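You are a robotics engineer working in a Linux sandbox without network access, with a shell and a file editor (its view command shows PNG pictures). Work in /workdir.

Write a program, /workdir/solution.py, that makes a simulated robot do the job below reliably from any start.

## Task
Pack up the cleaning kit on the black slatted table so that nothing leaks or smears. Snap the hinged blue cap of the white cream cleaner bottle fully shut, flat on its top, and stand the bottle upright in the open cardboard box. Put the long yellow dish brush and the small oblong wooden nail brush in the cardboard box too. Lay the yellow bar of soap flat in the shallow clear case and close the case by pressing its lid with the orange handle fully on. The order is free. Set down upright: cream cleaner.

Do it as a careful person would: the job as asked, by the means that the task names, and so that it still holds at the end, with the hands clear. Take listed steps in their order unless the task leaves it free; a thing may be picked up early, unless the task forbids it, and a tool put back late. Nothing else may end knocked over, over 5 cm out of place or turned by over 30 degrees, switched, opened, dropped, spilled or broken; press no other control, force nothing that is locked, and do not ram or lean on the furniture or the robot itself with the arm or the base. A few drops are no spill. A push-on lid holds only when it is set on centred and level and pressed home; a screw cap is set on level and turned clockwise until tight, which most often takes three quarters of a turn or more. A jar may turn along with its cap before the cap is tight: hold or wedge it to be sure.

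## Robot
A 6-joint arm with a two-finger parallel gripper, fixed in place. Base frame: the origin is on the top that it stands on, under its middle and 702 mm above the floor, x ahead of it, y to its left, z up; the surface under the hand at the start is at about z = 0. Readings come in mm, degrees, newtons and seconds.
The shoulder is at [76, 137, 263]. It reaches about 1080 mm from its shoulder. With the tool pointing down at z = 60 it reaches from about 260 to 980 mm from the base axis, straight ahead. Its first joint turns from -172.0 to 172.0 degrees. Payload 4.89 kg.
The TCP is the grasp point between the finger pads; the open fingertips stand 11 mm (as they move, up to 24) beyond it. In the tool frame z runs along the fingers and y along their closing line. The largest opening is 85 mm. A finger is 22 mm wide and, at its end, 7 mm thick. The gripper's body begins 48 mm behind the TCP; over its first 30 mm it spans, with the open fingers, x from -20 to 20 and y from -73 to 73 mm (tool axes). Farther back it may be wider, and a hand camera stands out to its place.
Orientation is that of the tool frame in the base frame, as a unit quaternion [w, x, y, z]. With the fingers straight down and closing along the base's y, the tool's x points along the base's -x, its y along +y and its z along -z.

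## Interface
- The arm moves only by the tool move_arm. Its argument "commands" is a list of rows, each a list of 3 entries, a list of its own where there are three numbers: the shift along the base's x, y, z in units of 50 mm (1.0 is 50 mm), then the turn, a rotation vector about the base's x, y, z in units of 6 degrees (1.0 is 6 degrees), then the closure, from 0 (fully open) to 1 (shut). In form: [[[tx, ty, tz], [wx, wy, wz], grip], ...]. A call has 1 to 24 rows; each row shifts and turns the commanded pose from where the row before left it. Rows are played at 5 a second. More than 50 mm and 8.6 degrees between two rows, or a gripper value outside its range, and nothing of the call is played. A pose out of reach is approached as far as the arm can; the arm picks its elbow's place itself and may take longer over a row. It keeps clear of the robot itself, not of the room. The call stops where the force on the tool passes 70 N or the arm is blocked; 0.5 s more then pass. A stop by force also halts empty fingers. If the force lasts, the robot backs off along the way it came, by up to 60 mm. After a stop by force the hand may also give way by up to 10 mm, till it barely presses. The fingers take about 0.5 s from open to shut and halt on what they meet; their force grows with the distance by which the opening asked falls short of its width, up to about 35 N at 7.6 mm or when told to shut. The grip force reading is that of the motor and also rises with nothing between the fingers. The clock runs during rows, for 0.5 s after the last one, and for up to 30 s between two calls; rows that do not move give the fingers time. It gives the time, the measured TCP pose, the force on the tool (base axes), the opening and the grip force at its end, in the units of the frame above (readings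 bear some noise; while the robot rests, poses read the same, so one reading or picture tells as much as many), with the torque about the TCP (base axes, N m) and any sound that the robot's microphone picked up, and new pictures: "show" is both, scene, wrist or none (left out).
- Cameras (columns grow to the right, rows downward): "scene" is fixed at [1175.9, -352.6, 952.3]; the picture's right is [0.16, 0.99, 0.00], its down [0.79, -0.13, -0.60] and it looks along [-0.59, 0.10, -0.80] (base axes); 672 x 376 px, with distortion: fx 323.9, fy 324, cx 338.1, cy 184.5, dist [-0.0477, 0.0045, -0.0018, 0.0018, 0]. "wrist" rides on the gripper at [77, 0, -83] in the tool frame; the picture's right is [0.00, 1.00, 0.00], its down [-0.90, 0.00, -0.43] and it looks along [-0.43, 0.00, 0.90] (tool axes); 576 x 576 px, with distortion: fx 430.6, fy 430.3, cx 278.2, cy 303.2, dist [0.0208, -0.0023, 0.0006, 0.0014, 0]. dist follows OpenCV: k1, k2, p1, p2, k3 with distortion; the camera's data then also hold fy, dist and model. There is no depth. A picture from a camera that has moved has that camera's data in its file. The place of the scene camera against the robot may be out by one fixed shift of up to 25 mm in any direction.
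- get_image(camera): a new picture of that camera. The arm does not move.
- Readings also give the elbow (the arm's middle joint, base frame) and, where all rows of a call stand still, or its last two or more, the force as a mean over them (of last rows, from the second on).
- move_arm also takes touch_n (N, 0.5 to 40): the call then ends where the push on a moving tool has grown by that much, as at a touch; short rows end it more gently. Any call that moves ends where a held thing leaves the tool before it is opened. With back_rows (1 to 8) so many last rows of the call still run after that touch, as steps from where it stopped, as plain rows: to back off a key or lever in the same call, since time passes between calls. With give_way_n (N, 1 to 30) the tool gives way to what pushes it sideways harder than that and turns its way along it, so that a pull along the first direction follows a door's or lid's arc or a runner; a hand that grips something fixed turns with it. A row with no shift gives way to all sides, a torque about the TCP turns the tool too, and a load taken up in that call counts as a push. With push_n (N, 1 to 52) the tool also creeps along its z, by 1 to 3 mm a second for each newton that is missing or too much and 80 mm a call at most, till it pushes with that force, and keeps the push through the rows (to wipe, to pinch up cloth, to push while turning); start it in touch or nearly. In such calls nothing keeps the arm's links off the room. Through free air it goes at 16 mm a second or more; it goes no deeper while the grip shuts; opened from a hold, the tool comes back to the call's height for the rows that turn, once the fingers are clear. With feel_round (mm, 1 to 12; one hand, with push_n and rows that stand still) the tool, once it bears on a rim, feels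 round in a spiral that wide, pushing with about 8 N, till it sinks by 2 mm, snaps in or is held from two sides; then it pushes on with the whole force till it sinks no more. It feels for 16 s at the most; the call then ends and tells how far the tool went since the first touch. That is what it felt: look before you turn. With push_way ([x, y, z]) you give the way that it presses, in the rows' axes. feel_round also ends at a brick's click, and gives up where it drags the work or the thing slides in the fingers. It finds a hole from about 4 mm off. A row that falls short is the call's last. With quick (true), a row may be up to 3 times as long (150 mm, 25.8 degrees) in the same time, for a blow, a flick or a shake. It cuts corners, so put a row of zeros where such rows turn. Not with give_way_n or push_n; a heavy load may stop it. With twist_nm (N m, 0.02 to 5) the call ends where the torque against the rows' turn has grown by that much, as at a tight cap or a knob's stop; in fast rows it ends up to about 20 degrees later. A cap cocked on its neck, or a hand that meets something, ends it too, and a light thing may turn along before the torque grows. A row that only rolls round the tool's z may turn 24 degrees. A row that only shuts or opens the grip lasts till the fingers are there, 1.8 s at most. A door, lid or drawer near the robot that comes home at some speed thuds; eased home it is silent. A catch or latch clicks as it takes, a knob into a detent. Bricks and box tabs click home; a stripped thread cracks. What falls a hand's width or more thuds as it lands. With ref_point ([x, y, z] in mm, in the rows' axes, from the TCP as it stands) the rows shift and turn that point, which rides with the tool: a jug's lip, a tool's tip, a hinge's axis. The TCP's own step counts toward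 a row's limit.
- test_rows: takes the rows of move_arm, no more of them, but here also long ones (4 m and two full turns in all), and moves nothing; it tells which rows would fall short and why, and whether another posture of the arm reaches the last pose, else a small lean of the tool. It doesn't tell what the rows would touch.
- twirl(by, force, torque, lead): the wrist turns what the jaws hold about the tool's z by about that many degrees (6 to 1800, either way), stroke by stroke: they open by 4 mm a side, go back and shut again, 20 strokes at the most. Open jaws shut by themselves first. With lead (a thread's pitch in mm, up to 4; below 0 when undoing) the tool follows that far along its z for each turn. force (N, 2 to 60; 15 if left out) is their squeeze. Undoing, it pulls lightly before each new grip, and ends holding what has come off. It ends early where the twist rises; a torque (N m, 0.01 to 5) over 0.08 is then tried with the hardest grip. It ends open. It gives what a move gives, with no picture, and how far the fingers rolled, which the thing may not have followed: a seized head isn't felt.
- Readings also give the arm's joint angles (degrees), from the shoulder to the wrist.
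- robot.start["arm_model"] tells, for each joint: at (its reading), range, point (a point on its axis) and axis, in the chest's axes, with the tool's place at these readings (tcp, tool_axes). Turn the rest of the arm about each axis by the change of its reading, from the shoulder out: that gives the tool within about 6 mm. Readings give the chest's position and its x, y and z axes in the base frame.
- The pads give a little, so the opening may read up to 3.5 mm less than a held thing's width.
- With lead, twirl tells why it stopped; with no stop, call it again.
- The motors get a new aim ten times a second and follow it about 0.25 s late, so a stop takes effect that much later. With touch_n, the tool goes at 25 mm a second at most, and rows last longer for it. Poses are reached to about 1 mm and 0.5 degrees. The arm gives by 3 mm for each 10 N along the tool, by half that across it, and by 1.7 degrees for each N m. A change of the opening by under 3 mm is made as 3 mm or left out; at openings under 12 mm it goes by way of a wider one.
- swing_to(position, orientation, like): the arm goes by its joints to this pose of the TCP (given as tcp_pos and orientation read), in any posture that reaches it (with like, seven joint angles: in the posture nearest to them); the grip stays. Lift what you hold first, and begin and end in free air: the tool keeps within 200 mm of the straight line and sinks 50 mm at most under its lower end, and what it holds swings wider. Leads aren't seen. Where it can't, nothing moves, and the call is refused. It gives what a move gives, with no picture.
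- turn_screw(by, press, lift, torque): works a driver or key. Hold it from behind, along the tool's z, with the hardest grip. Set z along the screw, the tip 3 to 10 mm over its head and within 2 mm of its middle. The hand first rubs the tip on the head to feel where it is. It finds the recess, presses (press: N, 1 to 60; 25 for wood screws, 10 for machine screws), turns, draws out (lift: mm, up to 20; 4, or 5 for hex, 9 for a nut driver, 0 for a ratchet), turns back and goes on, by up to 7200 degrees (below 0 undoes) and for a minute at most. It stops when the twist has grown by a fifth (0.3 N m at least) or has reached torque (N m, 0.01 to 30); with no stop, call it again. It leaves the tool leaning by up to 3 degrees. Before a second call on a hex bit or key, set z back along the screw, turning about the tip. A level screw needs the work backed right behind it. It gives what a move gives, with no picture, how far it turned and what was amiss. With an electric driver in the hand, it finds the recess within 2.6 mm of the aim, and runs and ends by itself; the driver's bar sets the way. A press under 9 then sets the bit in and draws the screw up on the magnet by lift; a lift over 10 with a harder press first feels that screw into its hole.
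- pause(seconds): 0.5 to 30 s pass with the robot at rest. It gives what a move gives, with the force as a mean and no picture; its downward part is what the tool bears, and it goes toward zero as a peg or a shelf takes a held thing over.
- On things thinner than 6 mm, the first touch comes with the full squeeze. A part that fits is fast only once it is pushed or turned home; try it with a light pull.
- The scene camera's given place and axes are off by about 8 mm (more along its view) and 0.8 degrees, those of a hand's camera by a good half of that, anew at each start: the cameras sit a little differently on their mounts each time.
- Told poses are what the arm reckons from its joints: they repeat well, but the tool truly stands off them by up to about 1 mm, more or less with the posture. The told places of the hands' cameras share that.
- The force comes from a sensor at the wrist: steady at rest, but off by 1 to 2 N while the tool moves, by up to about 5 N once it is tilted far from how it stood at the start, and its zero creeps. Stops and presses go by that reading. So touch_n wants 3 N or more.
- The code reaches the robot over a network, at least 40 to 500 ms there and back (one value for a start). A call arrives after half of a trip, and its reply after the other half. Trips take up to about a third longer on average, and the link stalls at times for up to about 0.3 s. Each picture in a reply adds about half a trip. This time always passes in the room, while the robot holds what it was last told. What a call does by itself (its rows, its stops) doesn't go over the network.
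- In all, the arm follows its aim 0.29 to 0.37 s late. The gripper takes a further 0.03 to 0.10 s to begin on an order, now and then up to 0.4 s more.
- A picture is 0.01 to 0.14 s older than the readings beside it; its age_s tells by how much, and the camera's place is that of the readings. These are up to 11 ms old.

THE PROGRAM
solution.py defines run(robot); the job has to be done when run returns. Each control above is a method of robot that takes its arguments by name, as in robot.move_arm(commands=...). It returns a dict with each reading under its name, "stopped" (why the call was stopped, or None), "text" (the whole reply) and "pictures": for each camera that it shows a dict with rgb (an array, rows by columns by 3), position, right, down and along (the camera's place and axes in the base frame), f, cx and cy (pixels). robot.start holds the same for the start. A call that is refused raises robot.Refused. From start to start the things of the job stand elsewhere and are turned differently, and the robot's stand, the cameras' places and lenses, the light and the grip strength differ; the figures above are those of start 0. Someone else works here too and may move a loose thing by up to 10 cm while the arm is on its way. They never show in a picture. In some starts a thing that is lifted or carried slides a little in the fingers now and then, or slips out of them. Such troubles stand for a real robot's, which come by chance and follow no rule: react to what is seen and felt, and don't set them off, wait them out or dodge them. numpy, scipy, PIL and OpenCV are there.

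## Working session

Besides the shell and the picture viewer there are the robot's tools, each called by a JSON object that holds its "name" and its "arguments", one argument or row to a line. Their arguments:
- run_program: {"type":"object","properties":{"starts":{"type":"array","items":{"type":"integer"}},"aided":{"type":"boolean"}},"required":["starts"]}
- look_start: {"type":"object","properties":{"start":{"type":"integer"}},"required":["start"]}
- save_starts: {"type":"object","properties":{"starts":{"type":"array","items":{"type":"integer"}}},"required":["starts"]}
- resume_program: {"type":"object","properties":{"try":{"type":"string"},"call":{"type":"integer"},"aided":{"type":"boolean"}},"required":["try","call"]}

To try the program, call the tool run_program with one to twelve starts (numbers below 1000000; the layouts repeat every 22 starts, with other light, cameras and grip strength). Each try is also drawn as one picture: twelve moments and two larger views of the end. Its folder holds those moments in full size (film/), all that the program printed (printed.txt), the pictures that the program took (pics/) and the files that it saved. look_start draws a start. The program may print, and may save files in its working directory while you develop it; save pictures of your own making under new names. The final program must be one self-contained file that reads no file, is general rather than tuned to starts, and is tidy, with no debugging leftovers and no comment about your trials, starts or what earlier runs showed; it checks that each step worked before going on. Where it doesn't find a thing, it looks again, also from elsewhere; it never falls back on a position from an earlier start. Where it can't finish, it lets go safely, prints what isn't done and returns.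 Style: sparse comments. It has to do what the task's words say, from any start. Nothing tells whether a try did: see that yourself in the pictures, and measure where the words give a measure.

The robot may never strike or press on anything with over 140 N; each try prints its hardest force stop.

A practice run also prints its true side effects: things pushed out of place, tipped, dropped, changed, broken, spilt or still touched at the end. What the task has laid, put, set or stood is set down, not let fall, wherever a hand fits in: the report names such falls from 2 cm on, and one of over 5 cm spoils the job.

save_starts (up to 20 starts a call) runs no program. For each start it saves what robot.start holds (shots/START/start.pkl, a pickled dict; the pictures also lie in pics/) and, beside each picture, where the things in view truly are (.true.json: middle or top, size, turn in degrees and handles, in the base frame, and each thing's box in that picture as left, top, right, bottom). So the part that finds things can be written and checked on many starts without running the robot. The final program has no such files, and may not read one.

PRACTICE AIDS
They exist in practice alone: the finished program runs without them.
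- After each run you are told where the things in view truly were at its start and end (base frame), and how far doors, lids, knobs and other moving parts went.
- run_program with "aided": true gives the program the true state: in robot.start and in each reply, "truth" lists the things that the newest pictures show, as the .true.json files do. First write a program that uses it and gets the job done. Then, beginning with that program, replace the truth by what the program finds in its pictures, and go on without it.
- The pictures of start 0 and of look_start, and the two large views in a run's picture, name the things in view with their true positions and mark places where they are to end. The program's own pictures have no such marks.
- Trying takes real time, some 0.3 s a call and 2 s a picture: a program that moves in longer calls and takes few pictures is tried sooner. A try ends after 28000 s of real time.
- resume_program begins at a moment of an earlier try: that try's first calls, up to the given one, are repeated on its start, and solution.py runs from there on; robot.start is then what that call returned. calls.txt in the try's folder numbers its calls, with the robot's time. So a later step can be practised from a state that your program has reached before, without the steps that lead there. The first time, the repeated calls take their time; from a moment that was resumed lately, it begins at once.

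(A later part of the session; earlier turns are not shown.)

```bash
cd /workdir; grep -v "still_there.*True" runs/021_start10/dev.txt | cut -c1-210
```

```text
#10 t38 take_stock [ 6.4  1.8 -0.6  0.1  0.1 -0.1] box 0.93 bottle 0.96 lid 0.89 soap 0.92 dish brush 0.94 nail brush 0.85 case 0.65
#11 t46 search bottle (480.1 -85.8 0.0 y-45.7 p-0 r-0 sw111 s0.98) err[ 0.1 -0.8  0. ] 
      #22 ['heard: click']  [483.7 -90.1 238.8] open 0.0
#25 t73 press snapped True z 238.7
#28 t79 search bottle (480.0 -85.4 0.0 y135.5 p-0 r-0 sw0 s0.87) err[-0.  -0.4  0. ] 
#28 t79 shut_cap DONE height 7.6 T[480.0, -85.0, 103.0] y44.0 t0 cap-0.0
#29 t82 search box (762.3 31.6 0.0 y135.9 p-0 r-0 sw0 s0.96) err[0.3 3.6 0. ] 
#30 t86 search nail brush (457.8 -275.5 0.0 y-143.2 p0 r0 sw0 s0.95) err[-0.2  0.5  0. ] 
#40 t108 grasp nail brush open 35.5 pose [ 457.9 -275.7   27.2   36.6    0.     0.3] local [ 0.1  0.2 27.2]
      #42 ['heard: thud']  [ 481.1 -270.6  207.3] open 0.0
  == DROP at 0.29 [ 481.1 -270.6  207.3] 0.0
  !! #42 bring [] dropped on purpose
  !! #42 pack ['nail brush'] dropped on purpose
#49 t127 search box (762.4 30.8 0.0 y-44.3 p-0 r-0 sw0 s0.94) err[0.4 2.8 0. ] 
#52 t136 search_anyhow nail brush (437.0 -268.4 52.8 y42.7 p-3 r177 sw0 s1.00) err[-1.9 -0.5 18.8] T[440.0, -268.0, 17.0] y-138.0 t0
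#60 t153 grasp nail brush open 36.0 pose [ 437.6 -268.9   49.3   42.6   -2.7   -0.1] local [-0.1  0.6  3.5]
#63 t162 bring [803.  -38.9  36.3 -21.8  -0.1 -12.1] held err[ 1.1  4.4 22.2] T[801.0, -46.0, 186.0] y158.0 t12
#65 t170 lower 23.5
      moved nail brush [801.0, -46.0, 28.0] -> [801.0, -47.0, 23.0] 158.0 159.0 t 0 tcp [803.7 -39.2  60.8]
#71 t179 pack nail brush DONE T[801.0, -47.0, 23.0] y159.0 t0
#73 t184 search box (762.2 31.6 0.0 y135.9 p-0 r-0 sw0 s0.95) err[0.2 3.6 0. ] 
#74 t189 search dish brush (291.4 -398.8 0.0 y-43.3 p0 r0 sw0 s0.89) err[-1.6  0.2  0. ] 
#83 t206 grasp dish brush open 18.9 pose [ 299.  -404.7   31.5  -42.9   -0.4    0.3] local [ 9.5  0.9 31.5]
      #86 ['heard: thud']  [777.4  49.4 351.3] open 0.0
  == DROP at 0.81 [777.4  49.4 351.3] 0.0
  !! #86 bring [] dropped on purpose
  !! #86 pack ['dish brush'] dropped on purpose
#93 t230 search box (762.1 31.2 0.0 y135.8 p-0 r-0 sw0 s0.91) err[0.1 3.2 0. ] 
#96 t237 search_anyhow dish brush (765.0 75.7 7.6 y-23.0 p-0 r8 sw0 s0.98) err[-0.   0.2  1.4] T[764.0, 73.0, 26.0] y-24.0 t0
#105 t258 grasp dish brush open 21.6 pose [749.   78.9  38.2 156.7  19.7  -0.1] local [-16.    0.8  30.8]
#107 t263 bring [778.8  51.7  38.6 143.3  19.2 -12.8] held err[ 0.7 -2.   3.6] T[793.0, 47.0, 218.0] y-32.0 t12
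#110 t274 lower 1.6
#116 t284 pack dish brush DONE T[794.0, 48.0, 26.0] y-32.0 t4
#118 t288 search box (761.1 31.1 0.0 y-44.0 p-0 r-0 sw0 s0.95) err[-0.9  3.1  0. ] 
#119 t291 search bottle (480.5 -85.2 0.0 y135.9 p-0 r-0 sw0 s0.90) err[ 0.5 -0.2  0. ] 
#128 t308 grasp bottle open 39.7 pose [479.9 -85.1 210.  135.6  -0.3  -0. ] local [  0.5   0.3 210. ]
      #131 ['heard: thud']  [681.7  21.1 379.5] open 0.0
  == DROP at 0.79 [681.7  21.1 379.5] 0.0
  !! #131 bring [] dropped on purpose
  !! #131 pack ['bottle'] dropped on purpose
#138 t327 search box (761.8 31.3 0.0 y135.5 p-0 r-0 sw0 s0.94) err[-0.2  3.3  0. ] 
      moved flat brush [340.0, 57.0, 13.0] -> [338.0, 56.0, 4.0] 34.0 33.0 t 1 tcp [546.6 130.4 392.8]
#141 t337 search_anyhow bottle (610.0 -49.1 21.4 y-145.3 p86 r-22 sw0 s0.50) err[-3.4 -3.   5.4] T[557.0, -132.0, 23.0] y-32.0 t90 cap0.0
#144 t348 search_anyhow bottle (610.2 -46.4 24.8 y-57.9 p86 r65 sw0 s0.68) err[-2.7 -0.8  5. ] T[557.0, -132.0, 23.0] y-32.0 t90 cap0.0
      moved flat brush [338.0, 56.0, 4.0] -> [340.0, 57.0, 13.0] 33.0 34.0 t 2 tcp [414.5 -28.5 393.9]
#147 t357 search_anyhow bottle (610.3 -45.8 26.7 y-116.3 p89 r6 sw0 s0.79) err[-2.1 -0.7  4.8] T[557.0, -132.0, 23.0] y-32.0 t90 cap0.0
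#157 t379 grasp bottle open 39.7 pose [ 500.8 -218.4   33.9 -121.9   45.     0.3] local [ -4.9   0.5 204.4]
#162 t398 bring [ 696.8   33.7  210.3 -134.6  -44.4   -0. ] held err[5.2 6.  3. ] T[688.0, 24.0, 266.0] y-45.0 t1 cap0.1
      moved flat brush [340.0, 57.0, 13.0] -> [338.0, 56.0, 4.0] 34.0 33.0 t 1 tcp [697.   34.  250.4]
      moved flat brush [338.0, 56.0, 4.0] -> [340.0, 57.0, 13.0] 33.0 34.0 t 2 tcp [697.4  34.4 225.4]
      moved flat brush [340.0, 57.0, 13.0] -> [338.0, 56.0, 4.0] 34.0 33.0 t 1 tcp [697.4  34.4 225.4]
      moved flat brush [338.0, 56.0, 4.0] -> [340.0, 57.0, 13.0] 33.0 34.0 t 2 tcp [697.   33.9 213.2]
      moved flat brush [340.0, 57.0, 13.0] -> [338.0, 56.0, 4.0] 34.0 33.0 t 1 tcp [697.   33.9 213.2]
#165 t408 lower 2.9
      moved flat brush [338.0, 56.0, 4.0] -> [340.0, 57.0, 13.0] 33.0 34.0 t 2 tcp [697.1  33.8 213.1]
      moved flat brush [340.0, 57.0, 13.0] -> [338.0, 56.0, 4.0] 34.0 33.0 t 1 tcp [697.1  33.8 213.1]
      moved flat brush [338.0, 56.0, 4.0] -> [340.0, 57.0, 13.0] 33.0 34.0 t 2 tcp [697.3  33.6 213.3]
      moved flat brush [340.0, 57.0, 13.0] -> [338.0, 56.0, 4.0] 34.0 33.0 t 1 tcp [697.3  33.6 213.3]
      moved flat brush [338.0, 56.0, 4.0] -> [340.0, 57.0, 13.0] 33.0 34.0 t 2 tcp [696.5  34.3 213.2]
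      moved flat brush [340.0, 57.0, 13.0] -> [338.0, 56.0, 4.0] 34.0 33.0 t 1 tcp [696.5  34.3 213.2]
      moved flat brush [338.0, 56.0, 4.0] -> [340.0, 57.0, 13.0] 33.0 34.0 t 2 tcp [696.5  34.3 213.2]
      moved flat brush [340.0, 57.0, 13.0] -> [338.0, 56.0, 4.0] 34.0 33.0 t 1 tcp [696.5  34.3 213.2]
      moved flat brush [338.0, 56.0, 4.0] -> [340.0, 57.0, 13.0] 33.0 34.0 t 2 tcp [696.7  33.9 243.5]
      moved flat brush [340.0, 57.0, 13.0] -> [338.0, 56.0, 4.0] 34.0 33.0 t 1 tcp [696.7  33.9 243.5]
#171 t417 pack bottle DONE T[690.0, 25.0, 109.0] y-45.0 t0 cap0.0
#173 t423 search case (719.7 -388.6 0.0 y139.2 p0 r0 sw0 s0.91) err[-0.3  0.4  0. ] 
      moved flat brush [338.0, 56.0, 4.0] -> [340.0, 57.0, 13.0] 33.0 34.0 t 2 tcp [ 373.2 -189.7  297.7]
#174 t427 search soap (396.5 -167.4 0.0 y-130.2 p0 r0 sw0 s0.94) err[-0.5 -0.4  0. ] 
#183 t444 grasp soap open 54.1 pose [ 396.6 -167.6   28.5 -130.2    0.1    0. ] local [ 0.1  0.2 28.5]
  == DROP at 0.78 [ 713.  -382.9   99. ] 0.0
  !! #185 bring [] dropped on purpose
  !! #185 pack ['soap'] dropped on purpose
#192 t464 search case (719.5 -388.6 0.0 y139.2 p0 r0 sw0 s0.95) err[-0.5  0.4  0. ] 
#195 t472 search_anyhow soap (681.0 -355.4 5.0 y-79.9 p1 r9 sw0 s0.98) err[-1.3 -0.1  0.8] T[680.0, -356.0, 19.0] y-79.0 t0
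#204 t490 grasp soap open 54.7 pose [ 676.9 -354.6   35.3  -81.7   -8.8    9.3] local [-2.1  0.9 30.5]
#206 t496 bring [ 718.5 -386.5   34.5  -40.9  -10.2    0.1] held err[-0.5  0.3  0.1] T[720.0, -389.0, 65.0] y-40.0 t12
#208 t500 lower 3.6
      moved bar of soap [720.0, -389.0, 23.0] -> [721.0, -389.0, 19.0] -40.0 -40.0 t 11 tcp [ 718.8 -387.2   37.7]
#214 t510 pack soap DONE T[721.0, -389.0, 19.0] y-40.0 t11
#216 t526 search case (719.3 -388.4 0.0 y139.2 p0 r0 sw0 s0.96) err[-0.7  0.6  0. ] 
#217 t527 search soap (720.0 -388.3 4.0 y-39.4 p0 r0 sw0 s0.97) err[-1.   0.7  0. ] 
#220 t539 search lid (566.3 -578.2 14.0 y-45.1 p-0 r-4 sw0 s0.95) err[1.  1.5 0. ] 
#232 t562 grasp lid open 9.9 pose [ 549.2 -595.7   35.5  -45.1    0.1   -3.9] local [  0.3 -25.9  19.7]
  == DROP at 0.91 [ 702.3 -408.4  107.8] 0.0
  !! #234 bring [] dropped on purpose
  !! #234 close_case [] dropped on purpose
#243 t588 search_anyhow lid (719.6 -389.0 43.0 y-40.6 p1 r-0 sw1 s0.87) err[ 1.6  2.1 -0. ] T[718.0, -391.0, 36.0] y-41.0 t0 piv[720.0, -389.0, 44.0] h0.0
#253 t607 grasp lid open 9.9 pose [ 703.9 -409.    63.6  -40.6    0.8   -0.1] local [  0.9 -25.5  20.6]
#257 t617 lower -0.5
#260 t622 put_back ok
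#262 t630 search case (719.3 -388.4 0.0 y139.2 p0 r0 sw0 s0.96) err[-0.7  0.6  0. ] 
#263 t633 search soap (720.1 -388.5 4.0 y-39.0 p0 r0 sw0 s0.97) err[-0.9  0.5  0. ] 
#266 t644 search lid (566.9 -578.3 14.0 y-45.3 p-0 r-4 sw0 s0.95) err[1.6 1.4 0. ] 
#278 t668 grasp lid open 9.9 pose [ 549.6 -595.9   35.6  -45.3    0.    -4.1] local [  0.3 -26.2  19.8]
      #279 [] stopped in row 5: the held thing left the tool; the commande [ 549.6 -596.2   75.5] open 0.0
  !! #279 pick ['lid'] it slipped out of the fingers
  !! #279 close_case [] it slipped out of the fingers
#288 t688 search_anyhow lid (560.4 -578.8 14.3 y-47.3 p0 r0 sw14 s0.94) err[1.3 2.3 0.3] T[559.0, -581.0, 7.0] y-47.0 t4 piv[561.0, -579.0, 14.0] h10.6
#298 t707 grasp lid open 9.9 pose [ 541.4 -596.2   36.8  -47.5    0.5    0.4] local [ -0.2 -25.7  22.5]
      #299 [] stopped in row 5: the held thing left the tool; the commande [ 540.9 -595.9   74.6] open 0.0
  !! #299 pick ['lid'] it slipped out of the fingers
  !! #299 close_case [] it slipped out of the fingers
#306 t723 search bottle (689.3 25.0 6.0 y45.1 p-0 r-0 sw0 s0.92) err[-0.7 -0.   0. ] 
#315 t742 search bottle (689.2 24.8 6.0 y42.3 p-0 r-0 sw0 s0.92) err[-0.8 -0.2  0. ] 
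#315 t742 shut_cap DONE height 7.9 T[690.0, 25.0, 109.0] y-45.0 t0 cap-0.0
#318 t752 search_anyhow lid (556.8 -582.2 14.9 y-47.7 p0 r0 sw37 s0.95) err[1.8 1.8 0.9] T[555.0, -584.0, 7.0] y-48.0 t4 piv[557.0, -582.0, 14.0] h32.4
#328 t771 grasp lid open 9.6 pose [ 541.7 -596.    36.4  -47.8    0.6   -0. ] local [ -0.1 -20.4  21.6]
#332 t779 lower 0.9
#335 t784 put_back ok
#337 t794 search case (719.5 -388.4 0.0 y139.2 p0 r0 sw0 s0.96) err[-0.5  0.6  0. ] 
#338 t796 search soap (719.9 -388.4 4.0 y-39.1 p0 r0 sw0 s0.98) err[-1.1  0.6  0. ] 
#341 t808 search lid (570.5 -574.7 14.0 y-45.1 p-0 r-4 sw0 s0.80) err[4.2 3.9 0. ] 
#351 t829 grasp lid open 9.6 pose [ 552.5 -591.4   35.2  -45.     0.2   -4. ] local [ -0.9 -26.   19.4]
      moved bar of soap [721.0, -389.0, 19.0] -> [780.0, -301.0, 19.0] -40.0 -40.0 t 0 tcp [ 702.  -407.5  107.6]
      moved clear case [720.0, -389.0, 17.0] -> [779.0, -301.0, 17.0] -41.0 -41.0 t 0 tcp [ 702.  -407.5  107.6]
#353 t835 still_there soap False d=[ 66. -42.] dyaw -34.0 s0.00 err[-60.1 -87.4   0. ]
#353 t835 target_moved MOVED
  !! #353 bring [] the case is not where it was
  !! #353 close_case [] the case is not where it was
#356 t842 lower 25.5
#359 t846 put_back ok
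#368 t863 search case (778.7 -301.1 0.0 y139.0 p0 r0 sw0 s0.97) err[-0.3 -0.1  0. ] 
#369 t865 search case (778.6 -300.9 0.0 y139.0 p0 r0 sw0 s0.94) err[-0.4  0.1  0. ] 
#370 t868 search soap (780.3 -299.2 0.0 y139.6 p0 r0 sw0 s0.93) err[ 0.3  1.8 -4. ] 
#371 t870 search soap (779.5 -300.6 4.0 y139.8 p0 r0 sw0 s0.96) err[-0.5  0.4  0. ] 
#374 t882 search lid None  T[550.0, -595.0, 7.0] y-45.0 t4 piv[552.0, -593.0, 14.0] h87.3
#377 t890 search_anyhow lid (533.5 -601.8 52.0 y129.6 p13 r2 sw-35 s0.59) err[-15.6  -8.2  38.2] T[550.0, -595.0, 7.0] y-45.0 t4 piv[552.0, -593.0, 14.0] h87.3
#380 t896 still_there lid False d=[28.7  4.6] dyaw 6.1 s0.66 err[-15.6  -8.2  38.2]
  !! #380 grasp ['lid'] the lid is not where it was
  !! #380 pick ['lid'] the lid is not where it was
  !! #380 close_case [] the lid is not where it was
#390 t915 search case (778.5 -301.2 0.0 y138.9 p0 r0 sw0 s0.96) err[-0.5 -0.2  0. ] 
#391 t917 search soap (779.8 -300.8 4.0 y139.4 p0 r0 sw0 s0.96) err[-0.2  0.2  0. ] 
#396 t936 search_anyhow lid (539.6 -610.1 47.9 y133.5 p-0 r2 sw-27 s0.58) err[-10.6 -15.2  33.9] T[550.0, -595.0, 7.0] y-45.0 t4 piv[552.0, -593.0, 14.0] h87.3
#404 t950 still_there lid False d=[ 4.3 15.3] dyaw -23.5 s0.32 err[-10.6 -15.2  33.9]
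  !! #404 grasp ['lid'] the lid is not where it was
  !! #404 pick ['lid'] the lid is not where it was
  !! #404 close_case [] the lid is not where it was
#414 t969 search case (778.4 -301.1 0.0 y138.9 p0 r0 sw0 s0.95) err[-0.6 -0.1  0. ] 
#415 t971 search soap (779.8 -300.6 4.0 y139.5 p0 r0 sw0 s0.96) err[-0.2  0.4  0. ] 
#418 t983 search lid None  T[550.0, -595.0, 7.0] y-45.0 t4 piv[552.0, -593.0, 14.0] h87.3
#421 t992 search_anyhow lid (542.5 -609.8 49.1 y132.7 p1 r2 sw-35 s0.59) err[ -7.6 -15.1  35.1] T[550.0, -595.0, 7.0] y-45.0 t4 piv[552.0, -593.0, 14.0] h87.3
#426 t1003 still_there lid False d=[46.5  4.8] dyaw 1.3 s0.86 err[ -7.6 -15.1  35.1]
  !! #426 grasp ['lid'] the lid is not where it was
  !! #426 pick ['lid'] the lid is not where it was
  !! #426 close_case [] the lid is not where it was
#436 t1022 search case (778.5 -300.7 0.0 y138.9 p0 r0 sw0 s0.93) err[-0.5  0.3  0. ] 
#437 t1024 search soap (779.6 -300.9 4.0 y139.7 p0 r0 sw0 s0.97) err[-0.4  0.1  0. ] 
#440 t1036 search lid None  T[550.0, -595.0, 7.0] y-45.0 t4 piv[552.0, -593.0, 14.0] h87.3
#443 t1044 search_anyhow lid (534.8 -595.3 56.6 y135.4 p-0 r-0 sw-54 s0.63) err[-15.2  -0.2  42.6] T[550.0, -595.0, 7.0] y-45.0 t4 piv[552.0, -593.0, 14.0] h87.3
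#451 t1059 still_there lid False d=[33.2  1.5] dyaw 0.1 s0.63 err[-15.2  -0.2  42.6]
  !! #451 grasp ['lid'] the lid is not where it was
  !! #451 pick ['lid'] the lid is not where it was
  !! #451 close_case [] the lid is not where it was
#461 t1078 search case (778.5 -301.0 0.0 y138.9 p0 r0 sw0 s0.94) err[-0.5  0.   0. ] 
#462 t1080 search soap (780.0 -300.9 4.0 y139.8 p0 r0 sw0 s0.96) err[-0.   0.1  0. ] 
#465 t1092 search lid None  T[550.0, -595.0, 7.0] y-45.0 t4 piv[552.0, -593.0, 14.0] h87.3
#468 t1101 search_anyhow lid (540.5 -612.1 48.8 y135.5 p-4 r1 sw-26 s0.58) err[-10.  -16.8  34.8] T[550.0, -595.0, 7.0] y-45.0 t4 piv[552.0, -593.0, 14.0] h87.3
#476 t1115 still_there lid False d=[44.3  1.4] dyaw -1.2 s0.82 err[-10.  -16.8  34.8]
  !! #476 grasp ['lid'] the lid is not where it was
  !! #476 pick ['lid'] the lid is not where it was
  !! #476 close_case [] the lid is not where it was
cpu 73 pictures 156
```

```bash
cd /workdir; ls; ls runs | tail -20; wc -l w/*.py; cat w/mk.sh
```

```text
pics
runs
shots
solution.py
start0
w
013_start9
014_start0
015_start0
016_start1
016_start2
016_start3
016_start4
016_start5
016_start6
016_start7
016_start8
017_start4
018_start4
019_start2
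020_start0
020_start11
021_start1
021_start10
021_start12
021_start15
    16 w/cam.py
    60 w/collect.py
     7 w/data.py
    75 w/dev.py
    23 w/drop.py
    16 w/lg.py
    51 w/lib0.py
     9 w/mont.py
    11 w/off.py
   312 w/p1.py
   162 w/p2.py
   343 w/p3.py
   237 w/p4.py
   438 w/p5.py
     8 w/t1.py
    15 w/t2.py
    16 w/t3.py
    14 w/t4.py
    13 w/t5.py
    15 w/t6.py
    14 w/t7.py
    17 w/t8.py
    57 w/t_cal.py
    11 w/t_case.py
    15 w/t_case0.py
    21 w/t_col.py
    21 w/t_fit.py
     6 w/t_p11.py
    30 w/t_plan.py
    21 w/t_shape.py
     9 w/t_shape2.py
    10 w/t_v2.py
    17 w/t_v3.py
     8 w/t_v4.py
    22 w/t_vis.py
    15 w/tab.py
  2135 total
#!/bin/bash
cd /workdir/w; cat p1.py p2.py p3.py p4.py p5.py $1 > ../solution.py; python -m pyflakes ../solution.py 2>/dev/null | head; python -c "import ast;ast.parse(open('/workdir/solution.py').read())"; wc -l ../solution.py
```

```bash
cd /workdir/w; cat p1.py p2.py
```

```text
"""Packs up the cleaning kit with the wrist camera, touch and sound.

Lengths are in mm, angles in degrees, forces in N, all in the base frame.
A pose is [x, y, z, yaw, pitch, roll]; with all angles 0 the fingers point down.
"""
import contextlib
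import itertools
import math
from dataclasses import dataclass, replace

import cv2
import numpy as np
from scipy import ndimage
from scipy.optimize import least_squares, minimize
from scipy.spatial.transform import Rotation

UP = np.array([0.0, 0.0, 1.0])
DOWN = np.diag([-1.0, 1.0, -1.0])
SHOULDER = np.array([60.0, 0.0, 263.0])
UPPER_ARM, FOREARM, SIDE_STEP, WRIST_LINK, HAND = 425.0, 392.0, 134.0, 100.0, 242.0
CAMERA_AT = np.array([77.0, 0.0, -83.0])
CAMERA_TILT = 25.5


class Setback(Exception):
    """A step did not work out and may be tried again."""


# ---------------------------------------------------------------- geometry

def heading(yaw):
    return np.array([math.cos(math.radians(yaw)), math.sin(math.radians(yaw)), 0.0])


def bearing(v):
    return math.degrees(math.atan2(v[1], v[0]))


def wrap(angle, period=360.0):
    return (angle + period / 2) % period - period / 2


def apart(a, b):
    return math.hypot(a[0] - b[0], a[1] - b[1])


def turned(yaw, pitch=0.0, roll=0.0):
    (a, b, _), (c, d, _), (e, f, _) = heading(yaw), heading(pitch), heading(roll)
    return np.array([[a * c, a * d * f - b * e, a * d * e + b * f], [b * c, b * d * f + a * e, b * d * e - a * f], [-d, c * f, c * e]])


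def tool_axes(poses):
    return Rotation.from_euler("ZYX", np.asarray(poses, float)[..., 3:], degrees=True).as_matrix() @ DOWN


def unwound(poses):
    """The poses, each with its yaw on the turn of the last joint that is in range."""
    arm = posture(poses)
    poses[:, 3] += 360 * np.round((arm["first"] - arm["last"] - poses[:, 3]) / 360)
    return poses


def make_pose(point, yaw, pitch=0.0, roll=0.0):
    return unwound(np.array([[*point, yaw, pitch, roll]], float))[0]


def poses_from(points, axes):
    return unwound(np.column_stack([points, Rotation.from_matrix(axes @ DOWN).as_euler("ZYX", degrees=True)]))


def shifted(pose, by):
    return pose + np.array([*by, 0, 0, 0], float)


def at_height(pose, z):
    return shifted(pose, [0, 0, z - pose[2]])


def posture(poses):
    """Elbow-up inverse kinematics; slack is how far the poses lie inside the arm's reach."""
    axes = tool_axes(poses)
    z = axes[:, :, 2]
    wrist = poses[:, :3] - HAND * z
    out = wrist - SHOULDER
    radius = np.maximum(np.hypot(out[:, 0], out[:, 1]), SIDE_STEP)
    first = np.arctan2(out[:, 1], out[:, 0]) - np.arcsin(SIDE_STEP / radius)
    ahead = np.stack([np.cos(first), np.sin(first), 0 * first], 1)
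    left = np.cross(UP, ahead)
    link = np.cross(left, z)
    swing = np.linalg.norm(link, axis=1)
    link /= np.maximum(swing, 1e-6)[:, None]
    knuckle = wrist + WRIST_LINK * link
    s, h = ((knuckle - SHOULDER) * ahead).sum(1), knuckle[:, 2] - SHOULDER[2]
    span = np.hypot(s, h)
    rise = np.arctan2(h, s) + np.arccos(np.clip(
        (span ** 2 + UPPER_ARM ** 2 - FOREARM ** 2) / (2 * span * UPPER_ARM + 1e-6), -1, 1))
    elbow = SHOULDER + UPPER_ARM * (ahead * np.cos(rise)[:, None] + UP * np.sin(rise)[:, None])
    x = axes[:, :, 0]
    last = np.degrees(np.arctan2((np.cross(link, x) * z).sum(1), (link * x).sum(1)))
    slack = np.min([UPPER_ARM + FOREARM - 6 - span, s - 125, 3 * (169 - abs(last)), 300 * (swing - 0.3)], 0)
    return dict(axes=axes, wrist=wrist, knuckle=knuckle, fore=knuckle - SIDE_STEP * left, elbow=elbow,
                first=np.degrees(first), last=last, slack=slack)


def between(a, b, shares):
    """Poses from a to b; long ways go round the base."""
    shares = np.asarray(shares, float)
    poses = a + (b - a) * shares[:, None]
    if apart(a, b) > 150:
        ra, rb = apart(a, SHOULDER), apart(b, SHOULDER)
        ta, tb = bearing(a[:3] - SHOULDER), bearing(b[:3] - SHOULDER)
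        r, t = ra + (rb - ra) * shares, np.radians(ta + (tb - ta) * shares)
        poses[:, 0], poses[:, 1] = SHOULDER[0] + r * np.cos(t), SHOULDER[1] + r * np.sin(t)
    return poses


def sampled(waypoints, step=20.0):
    parts = [np.array(waypoints[:1])]
    for a, b in zip(waypoints, waypoints[1:]):
        n = 1 + int(max(np.linalg.norm(b[:3] - a[:3]), 2.5 * np.abs(b[3:] - a[3:]).max()) / step)
        parts.append(between(a, b, np.arange(1, n + 1) / n))
    return np.concatenate(parts)


def fingertip(opening):
    """How far the fingertips stand beyond the TCP."""
    return float(np.interp(opening, [0, 17, 38, 60, 85], [24.1, 24.4, 22.7, 19.0, 11.0]))


def hand_balls(opening):
    """Balls [x, y, z, radius] in the tool frame that cover the gripper and its camera."""
    half, tip = opening / 2, fingertip(opening)
    balls = [[0, 0, z, 39] for z in range(-240, -90, 30)]
    balls += [[0, 0, -70, 24], [80, 0, -92, 22], [80, 0, -114, 22], [50, 0, -120, 16], [-42, 0, -85, 22]]
    for side in (-1, 1):
        balls += [[x, side * (half + 3), tip - back, 5] for x in (-7, 7) for back in (5, 15, 27)]
        balls += [[0, side * y, z, 19] for y, z in ((half + 12, tip - 48), (half / 2 + 34, tip - 68), (46 + half / 6, -72))]
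    return np.array(balls, float)


def block(centre, yaw, size, bottom, top):
    """An upright obstacle: [x, y, z, yaw, half length, half width, half height]."""
    return [centre[0], centre[1], (bottom + top) / 2, yaw, size[0] / 2, size[1] / 2, (top - bottom) / 2]


STAND = [block((10, -35), 0, (276, 352), 62, 102), block((-90, -168), 0, (56, 56), 100, 1400),
         block((60, 0), 0, (150, 150), 0, 330)]


def gaps(points, radii, blocks, far=100.0):
    """Least distance, up to `far`, from the balls (poses x balls x 3) to each block, for each pose."""
    least = np.full((len(points), len(blocks) + 1), far)
    points = points.astype(np.float32)
    low, high = points.min(0) - radii[:, None] - far, points.max(0) + radii[:, None] + far
    for k, (x, y, z, yaw, *half) in enumerate(blocks):
        c, s, _ = heading(yaw)
        extent = np.array([abs(c) * half[0] + abs(s) * half[1], abs(s) * half[0] + abs(c) * half[1], half[2]])
        near = ((low < [x, y, z] + extent) & (high > [x, y, z] - extent)).all(1)
        if near.any():
            dx, dy, dz = (points[:, near, i] - np.float32(v) for i, v in enumerate((x, y, z)))
            a, b, h = abs(c * dx + s * dy) - half[0], abs(c * dy - s * dx) - half[1], abs(dz) - half[2]
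            distance = np.sqrt(np.maximum(a, 0) ** 2 + np.maximum(b, 0) ** 2 + np.maximum(h, 0) ** 2)
            distance += np.minimum(np.maximum(np.maximum(a, b), h), 0)
            least[:, k] = np.minimum((distance - radii[near]).min(1), far)
    return least


def clearances(poses, balls, blocks, far=100.0):
    """For each pose, the room between each block and the arm with its tool-frame balls; last, the reach to spare."""
    poses = np.atleast_2d(poses)
    arm = posture(poses)
    links = [arm[a] + (arm[b] - arm[a]) * t
             for a, b, n in (("wrist", "knuckle", 3), ("knuckle", "fore", 4), ("fore", "elbow", 9))
             for t in np.arange(1, n + 1) / n]
    points = np.concatenate([poses[:, None, :3] + balls[:, :3] @ arm["axes"].transpose(0, 2, 1), np.stack(links, 1)], 1)
    room = gaps(points, np.concatenate([balls[:, 3], np.full(len(links), 43.0)]), blocks, far)
    room[:, -1] = np.where(arm["slack"] < 0, arm["slack"] - 50, far)
    return room


def drawn_in(pose):
    """The pose, moved along the line to the base just as far as the arm's reach asks."""
    out = heading(bearing(pose[:3] - SHOULDER)) * (1 if apart(pose, SHOULDER) > 550 else -1)
    tries = np.array([shifted(pose, -out * d) for d in range(0, 400, 10)])
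    return tries[np.argmax(posture(tries)["slack"] > 3)]


def route(start, goal, balls, blocks, lowest):
    """The lowest way up, across and down that keeps clear, most so of tall things, and its least room."""
    margins = [80 if 150 < b[2] + b[6] < 300 else 25 for b in blocks] + [0]
    need = np.minimum(margins, clearances(np.array([start, goal]), balls, blocks).min(0) - 2)
    best = None
    for height, inward in itertools.product(range(0, 400, 20), (0, 60)):
        ends = [at_height(p, max(p[2], lowest + height)) for p in (start, goal)]
        ends = [drawn_in(shifted(p, -inward * (apart(p, SHOULDER) > 600) * heading(bearing(p[:3] - SHOULDER)))) for p in ends]
        way = [p for p, o in zip(ends, (start, goal)) if np.abs(p - o).max() > 0.1] + [goal]
        room = clearances(sampled([start] + way), balls, blocks).min(0)
        lack = np.maximum(need - room, 0).sum() + 5 * np.maximum(np.minimum(need, 12) - room, 0).sum()
        if best is None or lack < best[0] - 3:
            best = lack, way, (room - np.minimum(need, 0)).min()
        if lack < 1:
            break
    return best[1:]


# ---------------------------------------------------------------- motion

class Arm:
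    def __init__(self, robot):
        self.robot = robot
        self.closure = 0.0
        self.loaded = False
        self.sounds = ""
        self.read(robot.start)

    def read(self, reply):
        self.reply = reply
        w, x, y, z = reply["orientation"]
        self.axes = Rotation.from_quat([x, y, z, w]).as_matrix()
        self.pose = poses_from([reply["tcp_pos"]], self.axes[None])[0]
        self.point = self.pose[:3]
        self.opening = reply["opening"]
        self.stopped = reply["stopped"]
        self.sounds += "".join(line for line in reply["text"].split("\n") if line.startswith("heard"))

    def play(self, steps, show="none", **options):
        """Plays steps [shift in mm, turn in degrees] until one of them is stopped."""
        rows = [[[float(v) / 50 for v in s[:3]], [float(v) / 6 for v in s[3:]], self.closure] for s in steps]
        while rows:
            now, rows = rows[:24], rows[24:]
            try:
                self.read(self.robot.move_arm(commands=now, show="none" if rows else show, **options))
            except self.robot.Refused as refusal:
                raise Setback(f"a move was refused ({refusal})") from refusal
            if self.loaded and self.opening < 3:
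                raise Setback("it slipped out of the fingers")
            if self.stopped:
                return False
        return True

    def rest(self, rows=1, **options):
        self.play([np.zeros(6)] * rows, **options)

    def steps(self, waypoints, speed, ease):
        poses = [self.pose]
        for goal in waypoints:
            start = poses[-1]
            line = between(start, goal, np.linspace(0, 1, 9))
            length = 8 * np.linalg.norm(np.diff(line[:, :3], axis=0), axis=1).max()
            n = max(1, math.ceil(max(length, 5.8 * np.abs(goal[3:] - start[3:]).sum()) / speed))
            pace = [0.3, 0.7] + [1.0] * (n - 2) + [0.7, 0.3] if ease and n > 1 else [1.0] * n
            poses += list(between(start, goal, np.cumsum(pace) / sum(pace)))
        poses = np.array(poses)
        axes = tool_axes(poses)
        turns = Rotation.from_matrix(axes[1:] @ axes[:-1].transpose(0, 2, 1)).as_rotvec(degrees=True)
        return list(np.hstack([np.diff(poses[:, :3], axis=0), turns]))

    def move(self, *waypoints, speed=47.0, rest=0, **options):
        """Goes through the poses at up to `speed` mm a row; a stop on the way is a setback."""
        steps = self.steps(waypoints, speed, ease=speed > 10) + [np.zeros(6)] * rest
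        if not self.play(steps, **options):
            raise Setback(self.stopped)

    def lift(self, height, speed=14.0, **options):
        self.move(drawn_in(shifted(self.pose, height * UP)), speed=speed, **options)

    def settle(self, pose):
        """Takes out what is left between the pose reached and the pose wanted."""
        for _ in range(3):
            if np.linalg.norm(pose[:3] - self.point) < 0.5 and np.abs(pose[3:] - self.pose[3:]).max() < 0.25:
                break
            self.move(pose, speed=5.0, rest=1)

    def feel(self, *waypoints, force=3.0, speed=2.0):
        """Creeps through the poses and tells whether it touched something."""
        if self.play(self.steps(waypoints, speed, ease=False), touch_n=force):
            return False
        if "force" not in self.stopped:
            raise Setback(self.stopped)
        return True

    def set_opening(self, width):
        self.loaded = False
        self.closure = float(np.interp(width, [0, 17.2, 25.6, 37.9, 60.1, 85.3], [1, 0.8, 0.7, 0.55, 0.3, 0]))
        self.rest(2)

    def release(self, play):
        """Eases the grip before it opens, so that nothing is flung aside."""
        width = self.opening
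        for more in (-3.5, -0.5, 3, play) if width > 16 else (play,):
            self.set_opening(width + more)

    def push(self):
        """The mean upward force on the resting tool."""
        self.rest(3)
        return (self.reply.get("mean force") or self.reply["wrist_force"])[2]

    def snapped(self):
        return "snap" in self.sounds or "click" in self.sounds

    def press(self, most=55.0):
        """Pushes down from a light touch until something snaps home, and comes back to a light touch."""
        start, zero, depth = self.pose, self.push(), 0.0
        for _ in range(24):
            home = self.snapped()
            if not self.play([np.array([0, 0, -2.0, 0, 0, 0]), np.zeros(6)]):
                break
            depth += 2
            if home or self.reply["wrist_force"][2] - zero > most:
                break
        self.play([np.array([0, 0, min(depth, 30) / 4, 0, 0, 0])] * 4 + [np.zeros(6)])
        self.feel(shifted(start, -9 * UP), speed=1.0)

# ---------------------------------------------------------------- camera

# hue from, hue to, least saturation, least chroma
COLOURS = dict(yellow=(40, 64, 0.3, 30), brown=(18, 42, 0.25, 7), wood=(22, 40, 0.27, 24),
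               blue=(203, 245, 0.26, 16), orange=(-12, 22, 0.5, 45))


def disc(diameter):
    return cv2.getStructuringElement(cv2.MORPH_ELLIPSE, (int(diameter) | 1,) * 2)


class View:
    """A wrist picture, freed of distortion, with the camera's corrected place."""

    def __init__(self, reply, eye):
        picture = reply["pictures"]["wrist"]
        self.eye = eye
        self.told_at = np.array(picture["position"], float)
        self.told_axes = Rotation.from_matrix(np.array([picture[k] for k in ("right", "down", "along")]).T).as_matrix()
        self.focal = np.array([picture["f"], picture.get("fy", picture["f"])], float)
        self.middle = np.array([picture["cx"], picture["cy"]], float)
        lens = np.array([[self.focal[0], 0, self.middle[0]], [0, self.focal[1], self.middle[1]], [0, 0, 1]])
        rgb = np.ascontiguousarray(picture["rgb"], np.uint8)
        maps = cv2.initUndistortRectifyMap(lens, np.array(picture.get("dist", np.zeros(5)), float), None, lens,
                                           rgb.shape[1::-1], cv2.CV_32FC1)
        self.rgb = cv2.remap(rgb, *maps, cv2.INTER_CUBIC, borderMode=cv2.BORDER_REPLICATE)
        self.free = self.beside_fingers(reply["opening"])
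        self.features = None
        self.update()

    def update(self):
        self.at = self.told_at + self.told_axes @ self.eye.mount[:3]
        self.axes = self.told_axes @ Rotation.from_rotvec(self.eye.mount[3:], degrees=True).as_matrix()
        self.masks = {}

    def beside_fingers(self, opening):
        free = np.ones(self.rgb.shape[:2], np.uint8)
        half, tip, tilt = opening / 2, fingertip(opening), math.radians(CAMERA_TILT)
        axes = np.array([[0, 1, 0], [-math.cos(tilt), 0, -math.sin(tilt)], [-math.sin(tilt), 0, math.cos(tilt)]]).T
        profile = ((half - 5, tip + 5), (half + 13, tip + 5), (half - 5, tip - 60), (half + 24, tip - 60))
        for side in (-1, 1):
            q = (np.array([[x, side * y, z] for x in (-16, 16) for y, z in profile]) - CAMERA_AT) @ axes
            pixels = q[:, :2] / q[:, 2:] * self.focal + self.middle
            cv2.fillConvexPoly(free, cv2.convexHull(pixels.astype(np.int32)), 0)
        return free

    def balanced(self, blur=0.9):
        return cv2.GaussianBlur((self.rgb * self.eye.gain).astype(np.float32), (0, 0), blur)

    def surround(self, image, width):
        """The image without the bright patches on the table that are narrower than `width`."""
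        small = cv2.resize(image, None, fx=0.25, fy=0.25, interpolation=cv2.INTER_AREA)
        small = cv2.morphologyEx(small, cv2.MORPH_OPEN, disc(0.25 * width * self.focal[0] / max(self.at[2] - 40, 80)))
        return cv2.resize(small, image.shape[::-1])

    def mask(self, colour):
        if colour not in self.masks:
            hue, saturation, value = cv2.split(cv2.cvtColor(self.balanced(), cv2.COLOR_RGB2HSV))
            if colour == "white":
                mask = (saturation < 0.2) & (value > 70) | (self.mask("blue") > 0)
            else:
                low, high, least, chroma = COLOURS[colour]
                mask = ((hue - low) % 360 < high - low) & (saturation > least) & (saturation * value > chroma)
                if colour == "yellow":
                    mask |= (self.rgb[..., :2].min(2) > 225) & (abs(hue - 60) < 25) & (saturation > 0.13)
                if colour == "wood":
                    mask &= value > 1.25 * self.surround(value, 55)
            self.masks[colour] = mask.astype(np.uint8)
        return self.masks[colour]

    def project(self, points):
        q = (np.asarray(points, float) - self.at) @ self.axes
        return q[..., :2] / np.maximum(q[..., 2:], 10.0) * self.focal + self.middle

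    def sight(self, pixels):
        """Lines of sight in the camera's own axes."""
        return np.column_stack([(pixels - self.middle) / self.focal, np.ones(len(pixels))])

    def silhouette(self, parts):
        """The pixels that convex parts, each given by its corners, cover."""
        canvas = np.zeros(self.free.shape, np.uint8)
        for part in parts:
            cv2.fillConvexPoly(canvas, cv2.convexHull(np.rint(self.project(part) * 16).astype(np.int32)), 1, shift=4)
        return canvas

    def beside(self, hidden):
        return self.free & (1 - self.silhouette(hidden))

    def sample(self, image, usable, points):
        """The image's values where a grid of points appears, and whether they are usable."""
        pixels = self.project(points).astype(np.float32)
        return (cv2.remap(np.asarray(image, np.float32), pixels, None, cv2.INTER_LINEAR),
                cv2.remap(usable, pixels, None, cv2.INTER_NEAREST) > 0)


def crossing(at_a, ray_a, at_b, ray_b):
    """By how much pairs of rays miss each other, and how far along each they come closest."""
    normal = np.cross(ray_a, ray_b)
    size = np.linalg.norm(normal, axis=1) + 1e-9
    normal, gap = normal / size[:, None], at_b - at_a
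    return ((gap * normal).sum(1), (np.cross(gap, ray_b) * normal).sum(1) / size,
            (np.cross(gap, ray_a) * normal).sum(1) / size)


class Eye:
    """The wrist camera's colour balance and its error of mounting, both learnt from its own pictures."""

    def __init__(self):
        self.mount = np.zeros(6)
        self.gain = np.ones(3)
        self.views = []
        self.pairs = []

    def take(self, reply):
        self.views.append(View(reply, self))
        return self.views[-1]

    def balance(self):
        pixels = np.concatenate([v.rgb[::4, ::4].reshape(-1, 3) for v in self.views]).astype(float)
        low, high = np.percentile(pixels.sum(1), [15, 50])
        table = pixels[(pixels.sum(1) >= low) & (pixels.sum(1) <= high)].mean(0)
        self.gain = 32 / np.maximum(table, 8)

    def match(self, a, b):
        if len(a.features[0]) < 2 or len(b.features[0]) < 2 or np.linalg.norm(a.at - b.at) < 60:
            return
        distance = np.sqrt(np.maximum(2 - 2 * a.features[1] @ b.features[1].T, 0))
        nearest, two = distance.argmin(1), np.partition(distance, 1, axis=1)
        sure = (two[:, 0] < 0.8 * two[:, 1]) & (distance.argmin(0)[nearest] == np.arange(len(nearest)))
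        sight_a, sight_b = a.sight(a.features[0][sure, :2]), b.sight(b.features[0][nearest[sure], :2])
        miss, far_a, far_b = crossing(a.at, sight_a @ a.axes.T, b.at, sight_b @ b.axes.T)
        z = a.at[2] + far_a * (sight_a @ a.axes[2])
        doubt = np.hypot(0.4, np.hypot(far_a, far_b) / 860 * np.maximum(1, a.features[0][sure, 2] / 4))
        for k in np.flatnonzero((abs(miss) < 20 + 0.02 * far_a) & (np.minimum(far_a, far_b) > 80) & (abs(z + 260) < 540)):
            self.pairs.append((a.told_at, a.told_axes, sight_a[k], b.told_at, b.told_axes, sight_b[k], doubt[k]))

    def calibrate(self):
        """Finds the mounting with which the rays to features seen twice meet."""
        sift = cv2.SIFT_create(nfeatures=1500, contrastThreshold=0.015, enable_precise_upscale=True)
        for k, view in enumerate(self.views):
            if view.features is None:
                grey = 255 * (cv2.cvtColor(view.rgb, cv2.COLOR_RGB2GRAY) / 255) ** 0.7
                spots, codes = sift.detectAndCompute(grey.astype(np.uint8), view.free)
                codes = np.sqrt(codes / np.maximum(codes.sum(1, keepdims=True), 1)) if spots else None
                view.features = np.array([[*s.pt, s.size] for s in spots]), codes
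                for other in self.views[:k][:30]:
                    self.match(other, view)
        if len(self.pairs) > 40:
            at_a, axes_a, sight_a, at_b, axes_b, sight_b, doubt = map(np.array, zip(*self.pairs))

            def errors(mount, scale):
                turn = Rotation.from_rotvec(mount[3:], degrees=True).as_matrix()
                miss = crossing(at_a + axes_a @ mount[:3], np.einsum("nij,nj->ni", axes_a @ turn, sight_a),
                                at_b + axes_b @ mount[:3], np.einsum("nij,nj->ni", axes_b @ turn, sight_b))[0] / doubt
                return np.append(np.sign(miss) * scale * np.sqrt(np.log1p((miss / scale) ** 2)),
                                 mount / [4, 4, 6, 0.4, 0.4, 0.4])

            for scale in (6, 3, 1.5, 1):
                self.mount = least_squares(errors, self.mount, x_scale=[1, 1, 1, 0.1, 0.1, 0.1], args=(scale,)).x
        for view in self.views:
            view.update()
```

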